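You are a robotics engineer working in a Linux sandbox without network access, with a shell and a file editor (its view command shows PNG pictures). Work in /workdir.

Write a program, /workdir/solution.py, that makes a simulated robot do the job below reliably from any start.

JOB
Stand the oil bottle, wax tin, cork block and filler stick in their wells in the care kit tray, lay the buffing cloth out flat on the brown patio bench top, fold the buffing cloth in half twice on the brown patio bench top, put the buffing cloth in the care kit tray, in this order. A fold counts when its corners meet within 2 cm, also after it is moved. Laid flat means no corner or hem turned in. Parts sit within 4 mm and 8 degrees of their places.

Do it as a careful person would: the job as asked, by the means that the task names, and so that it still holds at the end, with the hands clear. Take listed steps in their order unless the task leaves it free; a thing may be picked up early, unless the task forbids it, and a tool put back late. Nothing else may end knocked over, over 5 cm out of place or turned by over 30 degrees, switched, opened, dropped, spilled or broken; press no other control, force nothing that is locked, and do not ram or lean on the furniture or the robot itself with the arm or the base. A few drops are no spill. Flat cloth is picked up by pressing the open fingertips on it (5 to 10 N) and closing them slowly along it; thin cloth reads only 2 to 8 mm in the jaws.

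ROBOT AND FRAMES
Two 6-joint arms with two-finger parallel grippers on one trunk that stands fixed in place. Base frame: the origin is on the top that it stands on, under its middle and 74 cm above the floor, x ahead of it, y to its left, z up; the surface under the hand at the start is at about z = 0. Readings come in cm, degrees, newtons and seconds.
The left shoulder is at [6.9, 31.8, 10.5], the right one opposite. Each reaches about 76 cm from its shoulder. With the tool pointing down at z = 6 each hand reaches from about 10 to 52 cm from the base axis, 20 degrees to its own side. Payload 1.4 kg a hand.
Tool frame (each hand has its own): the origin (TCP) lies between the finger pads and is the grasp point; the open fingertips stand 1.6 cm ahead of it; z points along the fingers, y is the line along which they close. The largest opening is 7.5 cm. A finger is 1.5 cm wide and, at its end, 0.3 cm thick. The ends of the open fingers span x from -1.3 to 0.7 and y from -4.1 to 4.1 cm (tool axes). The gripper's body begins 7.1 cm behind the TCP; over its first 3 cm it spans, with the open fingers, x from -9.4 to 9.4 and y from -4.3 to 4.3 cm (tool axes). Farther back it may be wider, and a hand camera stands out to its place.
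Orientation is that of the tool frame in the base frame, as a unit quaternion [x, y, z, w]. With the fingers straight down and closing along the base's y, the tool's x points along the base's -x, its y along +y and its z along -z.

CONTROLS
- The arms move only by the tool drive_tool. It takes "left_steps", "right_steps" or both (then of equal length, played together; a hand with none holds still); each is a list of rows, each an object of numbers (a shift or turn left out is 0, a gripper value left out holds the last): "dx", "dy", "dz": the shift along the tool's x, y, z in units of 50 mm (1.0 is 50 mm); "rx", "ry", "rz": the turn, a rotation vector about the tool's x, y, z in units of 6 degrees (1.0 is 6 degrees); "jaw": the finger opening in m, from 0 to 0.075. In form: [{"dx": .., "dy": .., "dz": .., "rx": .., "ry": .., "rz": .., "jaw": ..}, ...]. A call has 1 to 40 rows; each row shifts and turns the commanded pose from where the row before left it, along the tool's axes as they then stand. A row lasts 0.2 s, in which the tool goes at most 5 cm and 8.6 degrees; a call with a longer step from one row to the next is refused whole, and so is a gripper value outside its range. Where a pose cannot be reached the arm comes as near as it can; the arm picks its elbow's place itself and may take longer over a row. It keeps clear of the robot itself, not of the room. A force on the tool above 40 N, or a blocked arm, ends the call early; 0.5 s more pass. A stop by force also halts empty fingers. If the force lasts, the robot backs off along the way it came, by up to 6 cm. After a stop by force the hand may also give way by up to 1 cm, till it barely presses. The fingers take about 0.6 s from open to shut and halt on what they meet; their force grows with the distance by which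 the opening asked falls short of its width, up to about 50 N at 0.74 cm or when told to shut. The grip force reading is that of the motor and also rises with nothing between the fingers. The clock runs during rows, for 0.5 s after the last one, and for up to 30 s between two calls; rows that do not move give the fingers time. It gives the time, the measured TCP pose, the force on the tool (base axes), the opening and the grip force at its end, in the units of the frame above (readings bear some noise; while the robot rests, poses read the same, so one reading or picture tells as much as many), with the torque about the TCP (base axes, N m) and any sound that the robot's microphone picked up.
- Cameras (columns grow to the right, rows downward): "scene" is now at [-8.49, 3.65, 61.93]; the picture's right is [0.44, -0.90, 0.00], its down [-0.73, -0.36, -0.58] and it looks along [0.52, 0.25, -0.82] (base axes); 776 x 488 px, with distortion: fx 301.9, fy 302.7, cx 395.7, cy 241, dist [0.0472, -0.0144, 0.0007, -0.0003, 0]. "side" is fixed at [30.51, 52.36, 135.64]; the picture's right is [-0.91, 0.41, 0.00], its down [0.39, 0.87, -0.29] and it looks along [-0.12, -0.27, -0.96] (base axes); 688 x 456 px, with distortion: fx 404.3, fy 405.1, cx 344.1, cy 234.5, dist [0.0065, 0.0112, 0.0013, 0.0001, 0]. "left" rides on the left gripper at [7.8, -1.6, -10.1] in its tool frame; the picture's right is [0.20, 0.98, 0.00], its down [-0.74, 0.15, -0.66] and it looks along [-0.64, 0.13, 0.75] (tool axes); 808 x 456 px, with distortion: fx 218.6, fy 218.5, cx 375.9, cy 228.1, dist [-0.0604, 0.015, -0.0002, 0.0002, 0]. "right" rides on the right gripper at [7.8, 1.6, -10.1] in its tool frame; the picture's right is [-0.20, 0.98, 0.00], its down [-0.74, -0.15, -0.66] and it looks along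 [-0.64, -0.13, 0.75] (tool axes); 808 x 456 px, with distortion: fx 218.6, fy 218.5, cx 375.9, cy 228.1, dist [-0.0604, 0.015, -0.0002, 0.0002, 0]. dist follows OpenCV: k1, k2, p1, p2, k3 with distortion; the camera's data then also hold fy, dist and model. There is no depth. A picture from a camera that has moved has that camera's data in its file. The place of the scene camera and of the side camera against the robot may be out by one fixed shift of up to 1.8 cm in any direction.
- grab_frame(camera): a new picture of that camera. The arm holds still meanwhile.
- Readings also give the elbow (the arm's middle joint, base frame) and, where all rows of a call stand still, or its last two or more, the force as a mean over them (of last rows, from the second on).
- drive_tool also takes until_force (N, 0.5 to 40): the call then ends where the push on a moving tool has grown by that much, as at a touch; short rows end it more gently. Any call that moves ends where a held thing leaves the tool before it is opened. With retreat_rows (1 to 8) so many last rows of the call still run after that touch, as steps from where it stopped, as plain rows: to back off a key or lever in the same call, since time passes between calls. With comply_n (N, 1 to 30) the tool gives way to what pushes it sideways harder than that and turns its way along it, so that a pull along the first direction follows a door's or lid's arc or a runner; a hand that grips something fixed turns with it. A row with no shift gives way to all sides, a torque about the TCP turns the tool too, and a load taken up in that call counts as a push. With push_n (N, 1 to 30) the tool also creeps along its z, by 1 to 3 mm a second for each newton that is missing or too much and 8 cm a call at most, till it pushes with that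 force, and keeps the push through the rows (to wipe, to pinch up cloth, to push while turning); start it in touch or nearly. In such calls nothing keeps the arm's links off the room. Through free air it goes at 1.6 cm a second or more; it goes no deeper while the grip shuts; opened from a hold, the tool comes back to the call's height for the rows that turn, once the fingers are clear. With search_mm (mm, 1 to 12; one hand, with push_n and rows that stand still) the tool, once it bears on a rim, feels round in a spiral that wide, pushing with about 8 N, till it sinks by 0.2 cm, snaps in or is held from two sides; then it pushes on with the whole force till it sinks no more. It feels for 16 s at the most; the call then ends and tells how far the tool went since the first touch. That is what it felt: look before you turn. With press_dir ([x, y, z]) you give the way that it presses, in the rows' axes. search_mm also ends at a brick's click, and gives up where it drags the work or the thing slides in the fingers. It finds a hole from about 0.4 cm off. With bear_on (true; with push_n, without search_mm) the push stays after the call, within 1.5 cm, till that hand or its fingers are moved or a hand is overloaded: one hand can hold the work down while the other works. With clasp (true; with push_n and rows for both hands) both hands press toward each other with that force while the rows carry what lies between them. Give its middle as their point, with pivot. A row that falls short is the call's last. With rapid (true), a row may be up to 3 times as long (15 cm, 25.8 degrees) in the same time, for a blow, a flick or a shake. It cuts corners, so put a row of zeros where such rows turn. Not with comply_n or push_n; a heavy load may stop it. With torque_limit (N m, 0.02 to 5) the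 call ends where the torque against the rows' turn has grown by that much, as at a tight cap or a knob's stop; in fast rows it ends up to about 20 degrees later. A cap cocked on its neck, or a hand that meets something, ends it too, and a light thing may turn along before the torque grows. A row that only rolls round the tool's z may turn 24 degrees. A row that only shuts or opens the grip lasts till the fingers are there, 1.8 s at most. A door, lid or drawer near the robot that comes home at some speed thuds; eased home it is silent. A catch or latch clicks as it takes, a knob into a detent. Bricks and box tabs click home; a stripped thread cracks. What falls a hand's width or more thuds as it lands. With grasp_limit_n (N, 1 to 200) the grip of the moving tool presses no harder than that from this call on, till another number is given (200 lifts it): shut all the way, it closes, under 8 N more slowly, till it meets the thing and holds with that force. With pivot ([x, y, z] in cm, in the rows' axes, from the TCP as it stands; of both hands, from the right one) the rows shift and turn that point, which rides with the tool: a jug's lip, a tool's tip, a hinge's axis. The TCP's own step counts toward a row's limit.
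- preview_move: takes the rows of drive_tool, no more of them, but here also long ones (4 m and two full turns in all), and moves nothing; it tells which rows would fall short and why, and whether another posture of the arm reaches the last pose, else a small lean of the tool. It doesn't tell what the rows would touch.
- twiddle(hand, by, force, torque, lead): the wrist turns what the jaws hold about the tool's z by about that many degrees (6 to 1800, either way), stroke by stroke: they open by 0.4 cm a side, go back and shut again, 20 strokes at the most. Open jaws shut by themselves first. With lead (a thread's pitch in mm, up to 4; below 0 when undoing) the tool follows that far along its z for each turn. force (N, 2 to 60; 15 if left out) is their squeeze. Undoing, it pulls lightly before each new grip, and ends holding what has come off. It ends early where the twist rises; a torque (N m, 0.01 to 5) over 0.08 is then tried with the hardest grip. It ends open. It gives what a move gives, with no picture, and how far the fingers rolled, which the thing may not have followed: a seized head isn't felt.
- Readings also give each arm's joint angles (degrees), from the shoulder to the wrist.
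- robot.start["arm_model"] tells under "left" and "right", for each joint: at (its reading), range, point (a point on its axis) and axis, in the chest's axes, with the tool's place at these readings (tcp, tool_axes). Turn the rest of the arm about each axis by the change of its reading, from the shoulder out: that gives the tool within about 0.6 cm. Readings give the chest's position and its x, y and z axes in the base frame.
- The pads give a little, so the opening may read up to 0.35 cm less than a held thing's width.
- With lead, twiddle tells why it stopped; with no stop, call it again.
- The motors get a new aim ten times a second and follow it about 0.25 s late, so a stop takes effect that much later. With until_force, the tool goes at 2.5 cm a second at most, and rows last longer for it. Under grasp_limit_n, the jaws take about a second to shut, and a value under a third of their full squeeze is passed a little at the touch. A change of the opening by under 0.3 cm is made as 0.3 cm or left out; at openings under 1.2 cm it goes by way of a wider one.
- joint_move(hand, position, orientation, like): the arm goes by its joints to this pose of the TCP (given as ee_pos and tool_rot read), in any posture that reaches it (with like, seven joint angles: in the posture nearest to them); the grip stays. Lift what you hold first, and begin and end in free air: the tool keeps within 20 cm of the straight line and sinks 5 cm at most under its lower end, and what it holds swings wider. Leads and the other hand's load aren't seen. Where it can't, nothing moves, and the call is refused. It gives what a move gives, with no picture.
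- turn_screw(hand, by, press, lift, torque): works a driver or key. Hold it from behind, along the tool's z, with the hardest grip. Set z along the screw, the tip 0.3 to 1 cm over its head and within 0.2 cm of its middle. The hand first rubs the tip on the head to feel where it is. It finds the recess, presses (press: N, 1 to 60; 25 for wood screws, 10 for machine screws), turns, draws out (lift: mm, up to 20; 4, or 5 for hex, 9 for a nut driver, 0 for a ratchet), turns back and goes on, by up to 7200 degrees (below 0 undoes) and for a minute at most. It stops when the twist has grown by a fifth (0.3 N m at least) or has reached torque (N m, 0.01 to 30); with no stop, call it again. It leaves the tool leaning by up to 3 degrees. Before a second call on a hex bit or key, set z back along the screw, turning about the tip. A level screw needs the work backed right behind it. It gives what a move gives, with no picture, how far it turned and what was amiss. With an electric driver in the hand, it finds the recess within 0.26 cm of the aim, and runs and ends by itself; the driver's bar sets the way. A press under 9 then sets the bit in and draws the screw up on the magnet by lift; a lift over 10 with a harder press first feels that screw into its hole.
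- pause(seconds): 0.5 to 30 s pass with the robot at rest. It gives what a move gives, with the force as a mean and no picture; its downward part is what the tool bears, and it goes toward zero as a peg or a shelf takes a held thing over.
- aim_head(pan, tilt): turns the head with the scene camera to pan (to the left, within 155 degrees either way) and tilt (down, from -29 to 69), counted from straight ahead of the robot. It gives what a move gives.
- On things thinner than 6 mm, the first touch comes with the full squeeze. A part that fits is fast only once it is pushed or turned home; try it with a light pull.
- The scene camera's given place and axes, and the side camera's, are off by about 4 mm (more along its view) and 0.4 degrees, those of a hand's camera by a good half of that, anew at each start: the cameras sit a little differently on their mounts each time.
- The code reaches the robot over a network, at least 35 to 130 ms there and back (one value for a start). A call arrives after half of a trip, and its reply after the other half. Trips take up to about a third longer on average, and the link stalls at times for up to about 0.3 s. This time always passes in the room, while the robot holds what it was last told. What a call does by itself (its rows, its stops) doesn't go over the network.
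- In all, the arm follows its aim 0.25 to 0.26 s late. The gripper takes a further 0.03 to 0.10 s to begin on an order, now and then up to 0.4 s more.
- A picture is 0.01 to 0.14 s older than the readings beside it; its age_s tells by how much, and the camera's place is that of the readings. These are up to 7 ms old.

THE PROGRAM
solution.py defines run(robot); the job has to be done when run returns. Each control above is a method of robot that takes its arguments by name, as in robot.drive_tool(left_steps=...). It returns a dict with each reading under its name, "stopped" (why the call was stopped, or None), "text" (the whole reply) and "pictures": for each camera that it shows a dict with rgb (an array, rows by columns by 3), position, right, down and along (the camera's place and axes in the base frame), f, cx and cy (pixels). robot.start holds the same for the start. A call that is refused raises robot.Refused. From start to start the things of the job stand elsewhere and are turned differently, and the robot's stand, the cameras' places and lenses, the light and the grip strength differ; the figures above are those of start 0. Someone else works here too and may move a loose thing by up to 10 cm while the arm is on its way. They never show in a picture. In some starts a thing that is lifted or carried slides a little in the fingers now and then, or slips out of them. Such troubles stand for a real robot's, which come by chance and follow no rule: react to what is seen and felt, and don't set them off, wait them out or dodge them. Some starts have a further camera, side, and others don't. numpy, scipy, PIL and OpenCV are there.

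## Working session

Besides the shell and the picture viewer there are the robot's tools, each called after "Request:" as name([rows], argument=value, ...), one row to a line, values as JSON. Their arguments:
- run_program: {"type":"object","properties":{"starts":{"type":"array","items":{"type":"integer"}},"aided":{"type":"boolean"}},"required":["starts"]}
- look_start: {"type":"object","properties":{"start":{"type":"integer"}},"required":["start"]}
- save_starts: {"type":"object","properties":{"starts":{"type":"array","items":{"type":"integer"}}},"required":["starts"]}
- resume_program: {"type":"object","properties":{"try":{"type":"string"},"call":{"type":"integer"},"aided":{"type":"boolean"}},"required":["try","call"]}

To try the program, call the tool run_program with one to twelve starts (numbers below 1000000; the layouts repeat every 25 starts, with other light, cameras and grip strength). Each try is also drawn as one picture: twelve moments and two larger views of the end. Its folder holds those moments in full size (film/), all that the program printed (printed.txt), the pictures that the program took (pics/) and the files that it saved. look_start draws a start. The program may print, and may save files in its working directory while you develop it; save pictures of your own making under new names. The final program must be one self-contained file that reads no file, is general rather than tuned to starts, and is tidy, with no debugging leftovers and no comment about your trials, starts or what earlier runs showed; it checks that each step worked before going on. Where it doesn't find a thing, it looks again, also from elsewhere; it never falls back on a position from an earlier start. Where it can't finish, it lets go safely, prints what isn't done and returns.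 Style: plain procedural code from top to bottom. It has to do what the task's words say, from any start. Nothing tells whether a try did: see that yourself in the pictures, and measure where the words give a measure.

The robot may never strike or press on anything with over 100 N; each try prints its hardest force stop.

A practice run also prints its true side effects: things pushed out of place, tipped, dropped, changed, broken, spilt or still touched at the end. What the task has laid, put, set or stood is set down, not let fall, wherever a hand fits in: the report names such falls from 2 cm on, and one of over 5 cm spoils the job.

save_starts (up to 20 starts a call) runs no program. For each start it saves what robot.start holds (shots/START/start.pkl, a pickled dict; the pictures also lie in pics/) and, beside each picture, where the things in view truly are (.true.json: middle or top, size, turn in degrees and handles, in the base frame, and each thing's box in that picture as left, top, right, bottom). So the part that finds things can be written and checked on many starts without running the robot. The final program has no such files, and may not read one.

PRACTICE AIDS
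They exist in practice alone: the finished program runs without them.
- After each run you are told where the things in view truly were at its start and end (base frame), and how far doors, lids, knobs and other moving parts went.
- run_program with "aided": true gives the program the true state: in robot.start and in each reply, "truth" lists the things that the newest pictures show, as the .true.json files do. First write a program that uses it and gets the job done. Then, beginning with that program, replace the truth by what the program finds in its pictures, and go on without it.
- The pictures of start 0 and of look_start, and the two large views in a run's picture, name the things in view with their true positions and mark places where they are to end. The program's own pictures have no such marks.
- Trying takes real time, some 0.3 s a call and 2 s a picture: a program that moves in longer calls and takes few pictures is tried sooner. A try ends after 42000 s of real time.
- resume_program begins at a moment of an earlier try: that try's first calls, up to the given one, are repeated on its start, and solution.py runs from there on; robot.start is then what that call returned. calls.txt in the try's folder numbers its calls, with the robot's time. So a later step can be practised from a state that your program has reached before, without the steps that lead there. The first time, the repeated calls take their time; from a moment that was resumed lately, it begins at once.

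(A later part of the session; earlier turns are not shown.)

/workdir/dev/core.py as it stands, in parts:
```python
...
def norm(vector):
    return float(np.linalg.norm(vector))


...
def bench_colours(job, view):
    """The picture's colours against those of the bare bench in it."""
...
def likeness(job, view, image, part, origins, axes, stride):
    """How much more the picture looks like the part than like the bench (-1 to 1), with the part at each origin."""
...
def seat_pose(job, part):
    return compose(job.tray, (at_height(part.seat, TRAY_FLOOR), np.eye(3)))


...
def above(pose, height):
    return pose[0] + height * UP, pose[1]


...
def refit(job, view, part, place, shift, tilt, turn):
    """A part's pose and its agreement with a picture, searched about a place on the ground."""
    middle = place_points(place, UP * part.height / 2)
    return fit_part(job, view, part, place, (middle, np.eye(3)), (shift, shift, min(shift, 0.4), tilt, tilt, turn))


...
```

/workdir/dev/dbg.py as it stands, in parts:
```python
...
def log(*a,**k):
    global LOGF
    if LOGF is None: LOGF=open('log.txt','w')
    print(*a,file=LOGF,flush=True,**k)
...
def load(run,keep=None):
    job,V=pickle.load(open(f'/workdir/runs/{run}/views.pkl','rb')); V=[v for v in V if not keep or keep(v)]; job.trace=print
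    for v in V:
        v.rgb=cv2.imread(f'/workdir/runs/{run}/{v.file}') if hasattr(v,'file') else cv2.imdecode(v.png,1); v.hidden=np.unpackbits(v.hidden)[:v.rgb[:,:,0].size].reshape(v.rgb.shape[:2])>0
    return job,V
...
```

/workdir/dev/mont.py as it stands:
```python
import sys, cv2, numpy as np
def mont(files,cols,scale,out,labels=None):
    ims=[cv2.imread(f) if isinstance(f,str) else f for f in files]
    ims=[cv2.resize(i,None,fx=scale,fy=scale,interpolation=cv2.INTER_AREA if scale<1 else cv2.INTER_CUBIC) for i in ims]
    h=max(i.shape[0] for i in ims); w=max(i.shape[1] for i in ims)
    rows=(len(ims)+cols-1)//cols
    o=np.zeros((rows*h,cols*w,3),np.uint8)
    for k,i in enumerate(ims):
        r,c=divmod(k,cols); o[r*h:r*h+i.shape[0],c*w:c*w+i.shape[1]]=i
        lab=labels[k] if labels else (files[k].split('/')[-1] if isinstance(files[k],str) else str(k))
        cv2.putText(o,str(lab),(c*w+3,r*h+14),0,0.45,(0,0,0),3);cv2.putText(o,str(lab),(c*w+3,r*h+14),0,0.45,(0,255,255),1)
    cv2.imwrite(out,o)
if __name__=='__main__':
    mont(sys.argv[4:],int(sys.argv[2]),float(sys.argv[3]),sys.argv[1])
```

```bash
cd /workdir/dev; grep -h "in bay" ../runs/207*/log.txt ../runs/203*/log.txt | grep -v "bay 0.0" ; cat src/64_stand.py src/62_parts.py
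```

```text
  in bay 1.0 [-10.69 -10.76   0.  ] [8.86 8.43 0.  ]
  in bay 1.0 [ -9.84 -10.41   0.  ] [10.25  8.3   0.  ]
  in bay 1.0 [-9.17 -9.7   0.  ] [9.66 8.73 0.  ]
  in bay 1.0 [ -9.98 -10.93   0.  ] [10.43  8.67  0.  ]
  in bay 1.0 [-10.57  -9.42   0.  ] [9.95 9.15 0.  ]
  in bay 1.0 [-10.83 -11.66   0.  ] [8.57 8.54 0.  ]
  in bay 1.0 [ -9.16 -10.4    0.  ] [10.62  8.78  0.  ]
  in bay 1.0 [ -9.39 -10.18   0.  ] [10.63  8.83  0.  ]
  in bay 1.0 [-9.1  -9.12  0.  ] [9.68 9.26 0.  ]
  in bay 1.0 [-9.83 -8.    0.  ] [9.57 9.8  0.  ]
  in bay 1.0 [-8.85 -8.59  0.  ] [9.74 9.22 0.  ]
  in bay 1.0 [-9.03 -9.42  0.  ] [10.39  8.83  0.  ]
  in bay 1.0 [-9.9  -7.46  0.  ] [ 9.43 10.81  0.  ]
  in bay 1.0 [-9.27 -8.23  0.  ] [9.4  9.47 0.  ]
  in bay 1.0 [ -9.55 -10.21   0.  ] [9.45 8.8  0.  ]
  in bay 1.0 [ -9.42 -11.18   0.  ] [9.68 7.96 0.  ]
  in bay 1.0 [-10.63  -9.51   0.  ] [8.59 8.52 0.  ]
# --------------------------------------------------------------------------- standing the parts in their wells


def lift(job, hand, height):
    carry(job, {hand: [tip_of(tool(job, hand)) + height * UP]}, step=1.5)


def refit(job, view, part, place, shift, tilt, turn):
    """A part's pose and its agreement with a picture, searched about a place on the ground."""
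    middle = place_points(place, UP * part.height / 2)
    return fit_part(job, view, part, place, (middle, np.eye(3)), (shift, shift, min(shift, 0.4), tilt, tilt, turn))


def pick(job, part, plan):
    """Look at the part from just above it, grip it and lift it; gives its pose in the tool's frame.

    One that slides far down in the fingers could swing: the plan then is to put it back.
    """
    hand, opening = plan.hand, min(7.5, plan.span + min(GRIP_SLACK, 2 * part.size[-1]))
    hover = backed_off(grip_pose(part, plan.place, plan.spin, plan.pitch), plan.way_out)
    travel(job, {hand: backed_off(hover, 1)}, {hand: opening})
    come_to(job, {hand: hover})
    view = look(job, hand)
    place, agreement = max((refit(job, view, part, plan.place, shift, 0.5, 3) for shift in (0.4, 0.8)), key=lambda fit: fit[1])
    job.trace("hover", round(agreement, 2), place[0] - plan.place[0])
    if agreement < 0.45:
        raise Trouble(f"the {part.name} isn't where it was")
    pose = grip_pose(part, place, plan.spin, plan.pitch)
    come_to(job, {hand: backed_off(pose, 2.0)})
    come_to(job, {hand: pose})
    set_jaws(job, {hand: [plan.span + 0.6, plan.span + 0.6, 0]}, grasp_limit_n=GRIP_FORCE)
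    if abs(width(job, hand) - plan.span) > 0.7:
        raise Trouble(f"the fingers missed the {part.name}")
    grip = compose(invert(tool(job, hand)), (place[0], place[1] @ rot_z(wrap(plan.spin, 90) * (len(part.size) == 2))))
    grip[0][1] = 0
    del job.places[part.name]
    job.load[hand] = place_points(grip, part_hull(part))
    lift(job, hand, 4.5)
    held = see_held(job, hand, part, grip)
    if (held[0] - grip[0])[2] > 1.3 and place[1][2, 2] > 0.99:
        plan.goal, plan.goal_axes = place, pose[1]
    return held


def see_held(job, hand, part, grip):
    """The pose of a held part in the tool's frame: near to what it was, unless it has clearly slid or swung."""
    view, frame = look(job, hand), tool(job, hand)
    pads = backed_off(frame, -0.5)[0], rot_z(heading(frame[1][:, 1]) - 90)
    colours, fits = bench_colours(job, view), []
    for drop, spread, doubt in ((0, (0.15, 0.1, 0.12, 0.6, 0.8, 1), 0), (0, (0.3, 0.18, 0.3, 1.2, 1.5, 1), 0.06),
                                (0, (0.2, 0.15, 0.9, 0.8, 1.5, 1), 0.1), (0, (0.2, 0.15, 0.2, 0.8, 12, 1), 0.18),
                                (part.height / 4, (0.3, 0.15, 0.7, 0.8, 3, 1), 0.12)):
        pose, agreement = fit_part(job, view, part, above(compose(frame, grip), -drop), pads, spread)
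        fits.append((pose, agreement, agreement + likeness(job, view, colours, part, pose[0][None], pose[1], 1)[0] - doubt))
    pose, agreement, _ = max(fits, key=lambda fit: fit[2])
    job.trace("held", np.array([fit[2] for fit in fits]), place_points(invert(frame), pose[0]) - grip[0], rotvec(frame[1].T @ pose[1] @ grip[1].T))
    if agreement < 0.34 or width(job, hand) < part.size[-1]:
        raise Trouble(f"the {part.name} doesn't show between the fingers")
    grip = compose(invert(frame), pose)
    job.load[hand] = place_points(grip, part_hull(part))
    return grip


def see_seat(job, hand, part, grip):
    """Where a held part's seat is by the hand's camera, in that arm's own reckoning."""
    view = look(job, hand)
    hide_part(view, part, compose(tool(job, hand), grip))
    for other in PARTS:
        if other.name in job.places:
            hide_part(view, other, job.places[other.name])
    believed = view.pose
    if not fit_to_tray(view, job.tray, (0.5, 0.7)):
        raise Trouble("the tray isn't where it was")
    return compose(believed, compose(invert(view.pose), seat_pose(job, part)))


def release(job, plan):
    """Open the fingers a little and back off from the part that they held."""
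    hand, pose = plan.hand, tool(job, plan.hand)
    set_jaws(job, {hand: [plan.span + RELEASE_SLACK] * 3})
    job.load[hand] = np.zeros((0, 3))
    glide(job, {hand: [backed_off(pose, plan.way_out)]}, 1.0)


def tool_over(part, goal, grip, axes):
    """The tool's pose that puts a part, held with this grip, at a goal, with the tool as near to these axes as can be."""
    turn = heading(goal[1].T @ axes[:, 1]) - heading(grip[1][1])
    turn = turn if len(part.size) == 1 else 180 * round(turn / 180)
    return compose((goal[0], goal[1] @ rot_z(turn)), invert(grip))


def set_down(job, part, plan, grip):
    """Put a held part down on the bench."""
    hand = plan.hand
    travel(job, {hand: above(tool_over(part, plan.goal, grip, plan.goal_axes), 5)})
    pose = tool_over(part, plan.goal, see_held(job, hand, part, grip), plan.goal_axes)
    come_to(job, {hand: above(pose, 1.5)})
    glide(job, {hand: [above(pose, -0.6)]}, 0.8)
    release(job, plan)
    job.places[part.name] = plan.goal


def lower(job, hand, pose):
    """Take a part down to its seat, circling a little if it bears on the rim; tells whether it got there."""
    def height():
        job.trace("down", tool(job, hand)[0] - pose[0])
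        return (tool(job, hand)[0] - pose[0])[2]

    glide(job, {hand: [above(pose, 0.4)]}, 0.6)
    for radius in (0.3, 0.5, 0.62, 0.75, 0.9):
        if height() > 1.1:
            ring = [at_height(radius * direction(angle), 0.3) for angle in range(0, 360, 45)] + [0.3 * UP]
            follow(job, {hand: [must_reach(job, hand, (pose[0] + offset, pose[1])) for offset in ring]})
    if height() < 1.35:
        glide(job, {hand: [above(pose, -0.4)]}, 0.6)
    return height() < 0.5


def insert(job, part, plan, grip):
    """Bring a held part over its well, line the two up by the hand's camera and lower it in."""
    hand, lip = plan.hand, RACK_TOP - TRAY_FLOOR
    for short, high in ((12, 6), (16, 8), (8, 8), (14, 8)):
        # The grip is checked short of the well, whose rim could be taken for the part's foot.
        position, axes = above(tool_over(part, plan.goal, grip, plan.goal_axes), high)
        travel(job, {hand: within_reach(job, hand, (position - at_height(short * direction(bearing(hand, position)), 0), axes))})
        grip = see_held(job, hand, part, grip)
        travel(job, {hand: above(tool_over(part, plan.goal, grip, plan.goal_axes), 5)})
        for height in (lip + 1.6, lip + 0.7, lip + 0.5, None):
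            seat = see_seat(job, hand, part, grip)
            pose = tool_over(part, seat, grip, plan.goal_axes)
            off = place_points(invert(seat), compose(tool(job, hand), grip)[0])
            job.trace("off", off, rotvec(seat[1].T @ tool(job, hand)[1] @ grip[1]))
            if height is None or (norm(off[:2]) < 0.16 and off[2] < lip + 1.0):
                break
            come_to(job, {hand: above(pose, height)})
        if lower(job, hand, pose):
            release(job, plan)
            job.places[part.name] = seat_pose(job, part)
            return
        lift(job, hand, 6)
    raise Trouble(f"the {part.name} doesn't go into its well")


def follow_tray(job, view):
    """Keep track of the tray, should it have been moved."""
    for part in PARTS:
        if part.name in job.places:
            hide_part(view, part, job.places[part.name])
    view.hidden |= cv2.dilate(yellowness(view), np.ones((7, 7))) > 0.9
    seen_from = view.pose
    match = fit_to_tray(view, job.tray, (0.5, 0.5), (6, 4, 3, 2))
    view.pose = seen_from
    tray = tray_in_view(match, job.tray) if match else spot_tray(view)
    view.hidden[:] = False
    if not tray:
        raise Trouble("the tray isn't in sight")
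    job.trace("tray", tray[0] - job.tray[0])
    for part in PARTS:
        if part.name in job.places and is_seated(job, part):
            job.places[part.name] = compose(tray, compose(invert(job.tray), job.places[part.name]))
    job.tray = tray


def find_part(job, view, part):
    """A part's pose in a picture: where it was last known, else in its well, else anywhere; or None."""
    for guess in filter(None, (job.places.get(part.name), seat_pose(job, part))):
        place, agreement = refit(job, view, part, guess, 0.15, 0.5, 2)
        score = likeness(job, view, bench_colours(job, view), part, place[0][None], place[1], 1)[0]
        job.trace("known", part.name, round(agreement, 2), round(score, 2))
        if agreement > 0.5 and score > 0.25:
            return place
    return spot_part(job, view, part) or (spot_part(job, view, part, lying=True) if len(part.size) == 1 else None)


def survey(job, needed):
    """Look where the tray and the parts are now; if the needed one doesn't show, look from elsewhere."""
    park(job)
    view = look_towards(job, (42, 10))
    follow_tray(job, view)
    places = {part.name: find_part(job, view, part) for part in PARTS}
    for target in ((35, -25), (35, 35)):
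        places[needed.name] = places[needed.name] or find_part(job, look_towards(job, target), needed)
    job.places = {name: place for name, place in places.items() if place}
    if needed.name not in job.places:
        raise Trouble(f"the {needed.name} isn't in sight")


def let_go_safely(job, plan):
    """After a mishap, put down what the hand still holds on a free spot, and get the hand clear."""
    hand = plan.hand
    if len(job.load[hand]) and width(job, hand) > 1:
        lift(job, hand, 7)
        spot = free_spots(job)[0]
        axes = rot_z(bearing(hand, spot) - bearing(hand, tool(job, hand)[0])) @ tool(job, hand)[1]
        load = job.load[hand] @ axes.T
        pose = spot - at_height(load.mean(0), load[:, 2].min()), axes
        travel(job, {hand: within_reach(job, hand, above(pose, 5))})
        carry(job, {hand: [tip_of(above(pose, -0.6))]}, {hand: axes}, 0.8)
    job.load[hand] = np.zeros((0, 3))
    set_jaws(job, {hand: [max(width(job, hand), min(7.5, plan.span + RELEASE_SLACK))] * 3})
    carry(job, {hand: [tip_of(backed_off(tool(job, hand), plan.way_out))]}, step=1.5)


def stand_in_well(job, part):
    """Move a part till it is seen to stand in its well."""
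    plan, problem, job.failed_plans = None, "it keeps coming out", []
    for _ in range(12):
        try:
            if plan:
                job.failed_plans.append(plan)
                let_go_safely(job, plan)
            plan = None
            survey(job, part)
            if is_seated(job, part):
                return
            plan = plan_part(job, part)
            job.trace("plan", part.name, plan.goal[0], plan.hand, round(plan.cost, 1), plan.pitch, plan.spin, plan.span, plan.place[0], plan.place[1][:, 2])
            grip = pick(job, part, plan)
            (insert if norm(plan.goal[0] - seat_pose(job, part)[0]) < 1 else set_down)(job, part, plan, grip)
            plan = None
        except Trouble as trouble:
            job.trace("TROUBLE", trouble)
            problem = trouble
    raise Trouble(f"the {part.name} isn't in its well: {problem}")
# --------------------------------------------------------------------------- planning how to move a part


def seat_pose(job, part):
    return compose(job.tray, (at_height(part.seat, TRAY_FLOOR), np.eye(3)))


def is_seated(job, part):
    place = job.places[part.name]
    return norm(place[0] - seat_pose(job, part)[0]) < 0.6 and place[1][2, 2] > math.cos(math.radians(7))


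def above(pose, height):
    return pose[0] + height * UP, pose[1]


def backed_off(pose, distance):
    return pose[0] - distance * pose[1][:, 2], pose[1]


def grip_pose(part, place, spin, pitch):
    """The tool's pose with the middle of the pads on a part's axis; spin and pitch are in the part's own frame."""
    axes = attitude(spin, pitch)
    pad, lowest = axes @ (-0.3, 0, max(0.7, 2.05 - part.size[-1])), (finger_corners(1, 0) @ axes.T)[:, 2].min()
    return compose(place, (np.array([-pad[0], -pad[1], part.grip - lowest]), axes))


def way_out(part, pitch):
    """How far the open hand has to back off from a grip to be clear of the part."""
    cosine, sine = np.abs(direction(pitch))
    return (part.height - part.grip) * cosine + part.size[0] * sine + 2.0


def best_grip(job, hand, part, place, side, pitch, slack):
    """The cost and spin of the roomiest grip on a part at a place, of those that the arm can take and lift.

    side tells across which of a block's sides the jaws close, slack how much wider than the part they open.
    """
    askew = (0, 12, -12) if slack > RELEASE_SLACK else (0,)
    spins = [(spin, 0) for spin in range(0, 360, 12)] if len(part.size) == 1 else [
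        (90 * side + turn + off, abs(off) / 2) for turn in (0, 180) for off in askew]
    opening, options = min(7.5, 2 * part.size[-1 - side] + slack), []
    for spin, cost in spins:
        pose = grip_pose(part, place, spin, pitch)
        poses = [pose, (pose[0] + at_height(direction(bearing(hand, pose[0])), 5), pose[1]),
                 *(backed_off(pose, share * way_out(part, pitch)) for share in (0.5, 1))]
        lowest = min(place_points(pose, finger_corners(way, opening))[:, 2].min() for way in (1, -1))
        if lowest > ground_level(job, pose[0]) % TRAY_HEIGHT - 0.25 and all(joints_for(job, hand, pose, 5) is not None for pose in poses):
            room = clearance(job, hand, poses, opening).min()
            if room > 0.05:
                tilt, roll = math.degrees(math.acos(min(1.0, -pose[1][2, 2]))), joints_for(job, hand, pose)[5]
                options.append((cost + 4 / min(room + 0.6, 3) + (roll / 70) ** 2 + (tilt / 23) ** 2, spin))
    return min(options, default=(math.inf, None))


def plan_move(job, part, place, goals):
    """The easiest way for one hand to take a part from its place to one of these poses, or None."""
    plans = []
    pitches = range(-20, 45, 4) if place[1][2, 2] > 0.7 else [way * pitch for way in (1, -1) for pitch in range(42, 133, 6)]
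    for hand, side, pitch in itertools.product(HANDS, range(len(part.size)), pitches):
        cost, spin = best_grip(job, hand, part, place, side, pitch, min(GRIP_SLACK, 2 * part.size[-1]))
        for goal in goals if spin is not None else ():
            goal_cost, goal_spin = best_grip(job, hand, part, goal, side, pitch, RELEASE_SLACK)
            if goal_spin is not None:
                tried = sum(old.hand == hand and abs(old.pitch - pitch) < 5 for old in job.failed_plans)
                plans.append(SimpleNamespace(
                    cost=cost + goal_cost + side + 1.5 * tried, hand=hand, span=2 * part.size[-1 - side], place=place, spin=spin, pitch=pitch,
                    goal=goal, goal_axes=grip_pose(part, goal, goal_spin, pitch)[1], way_out=way_out(part, pitch)))
    return min(plans, key=lambda plan: plan.cost, default=None)


def free_spots(job):
    """Points of the bench with much room round them, near enough for both arms."""
    spots = grid_points((24, 38), (-21, 0), 3).reshape(-1, 3)
    room = np.min([distance_to(thing, spots) for thing in obstacles(job)], axis=0)
    return spots[np.argsort(np.linalg.norm(spots - ARM_BASE["left"], axis=1) - 4 * np.minimum(room, 9))[:2]]


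def plan_part(job, part):
    """The next move for a part: into its well if that is easy, else to a handier place on the bench."""
    place = job.places.pop(part.name)
    plan = plan_move(job, part, place, [seat_pose(job, part)]) if place[1][2, 2] > 0.7 else None
    spots = free_spots(job)
    if not plan or plan.cost > 11.5 and np.linalg.norm(spots - place[0], axis=1).min() > 4:
        turns = (0,) if len(part.size) == 1 else (0, 45, -45)
        plan = (plan_move(job, part, place, [(spot, rot_z(bearing("left", spot) + turn)) for spot in spots for turn in turns]) or plan
                or plan_move(job, part, place, [lying_pose(part, spots[0], yaw) for yaw in (30, 210)]))
    job.places[part.name] = place
    if not plan:
        raise Trouble("it is out of reach")
    return plan
```

```bash
cd /workdir/dev; cat src/60_part_sight.py
```

```text
# --------------------------------------------------------------------------- seeing the parts


def band_normals(part, band, normals):
    """The normals of one band of a part's profile, for the normals of its outline."""
    (share, z, _), (next_share, next_z, _) = part.profile[band:band + 2]
    out, up = unit((next_z - z, (share - next_share) * part.size[-1]))
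    return np.c_[normals * out, np.full(len(normals), up)]


def part_surface(part):
    """Points on a part's coloured bands, with their normals, bands and colours."""
    ring, normals = outline(part.size, spacing=1.0)
    patches = []
    for band, ((share, z, colour), (next_share, next_z, _)) in enumerate(zip(part.profile, part.profile[1:])):
        for t in (0.2, 0.5, 0.8) * (colour is not None):
            points = np.c_[ring * (share + t * (next_share - share)), np.full(len(ring), z + t * (next_z - z))]
            patches.append((points, band_normals(part, band, normals), np.full(len(ring), band), [colour] * len(ring)))
    return [np.concatenate(column) for column in zip(*patches)]


def part_edges(part, eye):
    """Points and tangents of the edges of a part that show to an eye in its own frame."""
    ring, normals = outline(part.size, spacing=0.3)
    points, tangents, below = [], [], np.tile(-UP, (len(ring), 1))
    for band, ((share, z, _), (next_share, next_z, _)) in enumerate(zip(part.profile, part.profile[1:])):
        level, above = np.c_[ring * share, np.full(len(ring), z)], band_normals(part, band, normals)
        sight = (eye - level) / norm(eye)
        shows = np.maximum((sight * below).sum(1), (sight * above).sum(1)) > 0.15
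        points.append(level[shows])
        tangents.append(np.c_[-normals[:, 1], normals[:, 0], np.zeros(len(ring))][shows])
        below = above
        if next_share != share:
            continue
        if len(part.size) == 2:
            sides = [signs * part.size for signs in np.array([(1, 1), (1, -1), (-1, 1), (-1, -1)])
                     if np.any(signs * eye[:2] > np.add(part.size, 1))]
        else:
            angle = math.degrees(math.acos(min(1.0, share * part.size[0] / norm(eye[:2]))))
            sides = [share * part.size[0] * direction(heading(eye) + way * angle) for way in (1, -1) if angle > 40]
        for side in sides:
            points.append(np.array([at_height(side, height) for height in np.arange(z + 0.3, next_z - 0.2, 0.3)]))
            tangents.append(np.tile(UP, (len(points[-1]), 1)))
    return np.concatenate(points), np.concatenate(tangents)


def log_colours(view, sigma):
    """Brightness, red over green and green over blue, as logarithms."""
    r, g, b = cv2.split(np.log(smooth(view, sigma) + 10))
    return cv2.merge([(r + 2 * g + b) / 4, r - g, g - b])


def bench_colours(job, view):
    """The picture's colours against those of the bare bench in it."""
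    image = log_colours(view, 0.7)
    ground = grid_points((16, 54), (-45, 38), 1.5).reshape(-1, 3)
    pixels = project(view, ground[~inside(np.add(TRAY_HALF, 3), (0, 0), place_points(invert(job.tray), ground))])
    colours = sample(image, pixels[visible(view, pixels)])
    return image - np.median(colours if len(colours) else image.reshape(-1, 3), axis=0)


def ground_level(job, points):
    """The height of what lies under points: the bench, the tray's floor, its rack or its walls."""
    local = place_points(invert(job.tray), points)
    return np.select([inside(BAY_HALF, BAY_CENTRE, local), inside(RACK_HALF, RACK_CENTRE, local), inside(TRAY_HALF, (0, 0), local)],
                     [TRAY_FLOOR, RACK_TOP, TRAY_HEIGHT], 0.0)


def in_sight(job, view, points):
    """Which points show in a picture, hidden neither by the hand nor by the tray."""
    eye, level = view.pose[0], ground_level(job, points)
    at_rim = eye + (points - eye) * ((TRAY_HEIGHT - eye[2]) / np.minimum(points[..., 2:] - eye[2], -1e-3))
    clear = (points[..., 2] > TRAY_HEIGHT) | ((ground_level(job, at_rim) == level) & ((points[..., 2] > level) | (level < 1)))
    return visible(view, project(view, points)) & clear


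def likeness(job, view, image, part, origins, axes, stride):
    """How much more the picture looks like the part than like the bench (-1 to 1), with the part at each origin."""
    points, normals, bands, colours = (column[::stride] for column in part_surface(part))
    points, normals = points @ axes.T + origins[:, None], normals @ axes.T
    sight = view.pose[0] - points
    shows = ((sight * normals).sum(-1) > 0.25 * np.linalg.norm(sight, axis=-1)) & in_sight(job, view, points)
    shade, colours, loose = 1 - np.maximum(normals[:, 2:], 0), colours[:, :3], colours[:, 3:]
    spread = loose * ((0.14, 0.06, 0.08) + shade * (0.14, 0.02, 0.02) + np.abs(colours) * (0, 0.15, 0.25))
    seen = sample(image, project(view, points))
    match = np.exp(-0.5 * (((seen - colours - shade * SHADE) / spread) ** 2).sum(-1))
    match -= np.exp(-0.5 * ((seen / (0.14, 0.05, 0.06)) ** 2).sum(-1))
    return np.mean([(match * shows)[:, bands == band].sum(1) / (shows[:, bands == band].sum(1) + 0.5)
                    for band in set(bands)], axis=0)


def fit_part(job, view, part, pose, frame, spread):
    """Move a part's pose till its edges match the picture; gives it with the share of edges that agree.

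    spread tells how far it may be shifted along and turned about each axis of the frame.
    """
    image, local, spread = smooth(view, 0.7), compose(invert(frame), pose), np.array(spread)

    def moved(change):
        return compose(frame, compose((change[:3], rot(change[3:])), local))

    points, tangents = part_edges(part, place_points(invert(pose), view.pose[0]))
    along = project(view, place_points(pose, points + 0.02 * tangents)) - project(view, place_points(pose, points))
    across = 1.5 * along[:, ::-1] * (1, -1) / np.linalg.norm(along, axis=1)[:, None]
    tries = np.random.default_rng(0).normal(0, 1.2, (1500, 6)) * np.linspace(0, 1, 1500)[:, None] ** 0.2
    world = np.array([place_points(moved(change * spread), points) for change in tries])
    pixels = project(view, world)
    steps = np.linalg.norm(sample(image, pixels + across) - sample(image, pixels - across), axis=-1)
    scores = (np.tanh(steps / 25) * in_sight(job, view, world)).mean(1) - 0.004 * (tries ** 2).sum(1)
    fits = []
    for change in tries[np.argsort(-scores)[:4]] * spread:
        for reach in (4, 3, 2):
            pose = moved(change)
            points, tangents = part_edges(part, place_points(invert(pose), view.pose[0]))
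            world, tangents = place_points(pose, points), tangents @ pose[1].T
            shows = in_sight(job, view, world)
            found, pixels, across = find_edges(view, image, world, tangents, np.cross(tangents, view.pose[0] - world), shows, reach)

            def misfit(x):
                off = ((project(view, place_points(moved(x), points[found])) - pixels) * across).sum(1)
                return np.r_[off / np.hypot(1, 2 * off / reach), 2 * x / spread]

            fit = least_squares(misfit, change, max_nfev=8)
            change = fit.x
        fits.append((moved(change), np.count_nonzero(np.abs(fit.fun[:-6]) < 0.6) / max(30, shows.sum())))
    return max(fits, key=lambda fit: fit[1])


def part_hull(part):
    """Points all round a part, in its own frame."""
    ring = outline(np.add(part.size, 0.2), spacing=1.0)[0]
    return np.array([at_height(point, z) for point in ring for z in np.linspace(0, part.height, 4)])


def hide_part(view, part, pose):
    """Mark the pixels that a part covers."""
    pixels = project(view, place_points(pose, part_hull(part)))
    view.hidden = cv2.fillConvexPoly(view.hidden.astype(np.uint8), cv2.convexHull(pixels.astype(np.int32)), 1) > 0


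def lying_pose(part, middle, yaw):
    """The pose of a round part that lies over this point of the ground, its top towards a heading."""
    axes = rot_z(yaw) @ rot_y(90)
    return middle + part.size[0] * UP - axes[:, 2] * part.height / 2, axes


def spot_part(job, view, part, lying=False):
    """The pose of a part anywhere in a picture, standing or lying, or None."""
    image, guesses = bench_colours(job, view), []
    ground = grid_points((16, 64), (-50, 54), 0.6).reshape(-1, 3)
    ground[:, 2] = ground_level(job, ground)
    ground = ground[ground[:, 2] < TRAY_HEIGHT]
    for other in PARTS:
        if other is not part and other.name in job.places and is_seated(job, other):
            ground = ground[np.linalg.norm(ground - job.places[other.name][0], axis=1) > 3.5]
    for yaw in range(0, 360, 15) if lying else range(0, 180, 12 if len(part.size) == 2 else 180):
        offset, axes = lying_pose(part, np.zeros(3), yaw) if lying else (0, rot_z(yaw))
        near = ground[np.argsort(-likeness(job, view, image, part, ground + offset, axes, 7))[:60]] + offset
        near = (near[:, None] + grid_points((-0.2, 0.2), (-0.2, 0.2), 0.2).reshape(-1, 3)).reshape(-1, 3)
        scores = likeness(job, view, image, part, near, axes, 1)
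        guesses += [(scores[k], (near[k], axes)) for k in np.argsort(-scores)[:200]]
    guesses.sort(key=lambda guess: -guess[0])
    fits = []
    while guesses and len(fits) < 3:
        score, pose = guesses[0]
        middle = place_points(pose, UP * part.height / 2)
        pose, agreement = fit_part(job, view, part, pose, (middle, np.eye(3)), (0.25, 0.25, 0.05, 0.3, 0.3, 5))
        fits.append((score + agreement, pose))
        guesses = [guess for guess in guesses if norm(guess[1][0] - pose[0]) > 2]
    score, pose = max(fits, key=lambda fit: fit[0])
    job.trace("spot", part.name, lying, round(score, 2))
    return pose if score > part.sure else None
```

```bash
cd /workdir/dev; cat > tl.py <<'E'
from show import *
for d in sorted(sum([glob.glob(f'/workdir/runs/{r}*') for r in sys.argv[1].split(',')],[])):
    run=d.split('/')[-1]; last=[int(l.split()[-1]) for l in open(d+'/log.txt') if l.startswith('DONE filler')][0]
    job,V=load(run,lambda v:v.cam=='scene' and last-2<v.call<=last); v=V[-1]; S=''
    for part in PARTS:
        t=[t for n,t in v.truth.items() if n.endswith(part.name)][0]; R=[]; col=bench_colours(job,v); seat=seat_pose(job,part)
        for g,a in ((seat,(.15,.5,2)),(above(seat,1),(.3,10,5)),(above(seat,1.5),(.3,5,5))):
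            p,ag=refit(job,v,part,g,*a); sc=likeness(job,v,col,part,p[0][None],p[1],1)[0]; R.append((ag+sc,norm(p[0]-seat[0]),math.degrees(math.acos(p[1][2,2]))))
        b=max(R[1:]); S+=' | z%.1f %.2f %+.2f d%.1f t%2.0f'%(t['centre'][2]-part.height/2-.6,R[0][0],b[0]-R[0][0],*b[1:])
    print(run,S)
E
python3 tl.py 207,203
```

```text
203_start173  | z-0.0 1.22 -0.09 d1.0 t 8 | z0.0 1.28 -0.05 d0.7 t10 | z0.0 1.45 -0.38 d0.9 t 5 | z0.0 1.16 -0.04 d1.0 t10
203_start174  | z-0.0 1.16 -0.10 d1.1 t 8 | z0.0 1.31 -0.11 d0.8 t 6 | z0.0 1.32 -0.27 d1.1 t15 | z0.0 1.24 -0.14 d0.9 t 8
203_start175  | z-0.0 1.08 -0.07 d1.2 t 9 | z0.0 1.35 -0.15 d0.8 t10 | z0.0 1.33 -0.22 d1.0 t14 | z0.0 1.13 +0.07 d0.9 t 9
203_start176  | z-0.0 1.17 -0.12 d1.0 t 8 | z0.0 1.35 -0.07 d0.7 t 9 | z0.0 1.34 -0.22 d1.0 t 8 | z0.0 1.26 -0.15 d1.0 t 9
203_start177  | z-0.0 1.10 -0.06 d1.0 t 8 | z0.0 1.30 -0.13 d0.7 t 9 | z0.0 1.44 -0.30 d1.1 t14 | z0.0 1.12 +0.15 d0.9 t10
203_start178  | z-0.0 1.15 -0.07 d1.1 t 7 | z0.0 1.30 -0.15 d0.8 t 7 | z0.0 1.33 -0.25 d1.1 t16 | z0.0 1.25 -0.20 d1.0 t10
203_start179  | z-0.0 1.15 -0.13 d1.1 t 8 | z0.0 1.37 -0.18 d0.8 t 8 | z0.0 1.34 -0.34 d0.9 t 5 | z0.0 1.21 -0.02 d0.9 t 9
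203_start180  | z-0.0 1.25 -0.15 d1.1 t10 | z0.0 1.47 -0.14 d0.8 t10 | z0.0 1.34 -0.23 d1.0 t12 | z0.0 1.31 -0.13 d0.9 t 8
203_start181  | z-0.0 1.17 -0.07 d1.0 t 8 | z0.0 1.45 -0.13 d0.8 t 8 | z0.0 1.39 -0.15 d1.0 t 9 | z0.0 1.12 +0.01 d1.0 t 7
203_start182  | z-0.0 1.15 -0.11 d1.0 t 7 | z0.0 1.28 -0.16 d0.7 t 9 | z0.0 1.33 -0.15 d1.1 t16 | z0.0 1.19 -0.04 d0.9 t10
203_start183  | z-0.0 1.19 -0.07 d1.0 t 7 | z0.0 1.43 -0.16 d0.8 t 7 | z0.0 1.38 -0.24 d1.1 t15 | z0.0 1.09 -0.00 d1.0 t 9
203_start184  | z-0.0 1.13 -0.08 d1.0 t 7 | z0.0 1.33 -0.13 d1.0 t10 | z0.0 1.30 -0.23 d0.9 t 7 | z0.0 1.10 -0.03 d0.9 t 9
207_start185  | z-0.0 1.25 -0.15 d1.0 t 7 | z0.0 1.39 -0.21 d0.7 t10 | z0.0 1.30 -0.20 d0.9 t 6 | z0.0 1.18 -0.07 d0.9 t 9
207_start186  | z-0.0 1.26 -0.12 d1.1 t 9 | z0.0 1.42 -0.30 d1.2 t 7 | z0.0 1.30 -0.08 d1.1 t10 | z0.0 1.21 -0.13 d1.0 t 8
207_start187  | z-0.0 1.22 -0.07 d1.0 t 7 | z0.0 1.37 -0.50 d1.1 t13 | z0.8 1.28 +0.39 d1.2 t14 | z0.0 1.03 -0.01 d1.0 t 7
207_start188  | z-0.0 1.15 -0.09 d1.1 t 7 | z0.0 1.43 -0.29 d1.1 t 8 | z0.0 1.34 -0.17 d1.0 t 7 | z0.0 1.27 -0.11 d0.9 t10
207_start189  | z-0.0 1.16 -0.05 d1.0 t 7 | z0.0 1.42 -0.10 d0.7 t 9 | z0.0 1.26 -0.12 d1.0 t13 | z0.0 1.20 -0.11 d1.0 t 9
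207_start190  | z-0.0 1.19 -0.16 d1.1 t 8 | z0.0 1.24 -0.03 d0.7 t 7 | z0.0 1.29 -0.15 d1.1 t16 | z0.0 1.01 +0.02 d0.9 t 9
207_start191  | z-0.0 1.17 -0.09 d1.0 t 8 | z0.0 1.34 -0.11 d0.7 t 8 | z0.0 1.41 -0.23 d1.0 t11 | z0.0 1.14 +0.06 d0.9 t10
207_start192  | z-0.0 1.21 -0.11 d1.1 t 9 | z0.0 1.44 -0.14 d0.7 t 8 | z0.0 1.26 -0.22 d1.0 t11 | z0.0 1.28 -0.07 d0.9 t 9
207_start193  | z-0.0 1.16 -0.11 d1.0 t 7 | z0.0 1.35 -0.17 d0.9 t11 | z0.0 1.36 -0.21 d1.0 t11 | z0.0 1.20 -0.16 d0.9 t 8
207_start194  | z-0.0 1.04 -0.02 d1.2 t 8 | z0.0 1.45 -0.42 d1.1 t 4 | z0.0 1.21 -0.12 d1.2 t17 | z0.0 1.16 +0.01 d0.8 t 8
207_start195  | z-0.0 1.14 -0.12 d1.2 t10 | z0.0 1.28 -0.18 d0.9 t 9 | z0.0 1.34 -0.32 d1.0 t13 | z0.0 1.17 -0.03 d0.9 t10
207_start196  | z-0.0 1.17 -0.15 d1.0 t 7 | z0.0 1.42 -0.18 d0.8 t 6 | z0.0 1.29 -0.20 d1.0 t11 | z0.0 1.16 -0.11 d1.0 t10
```

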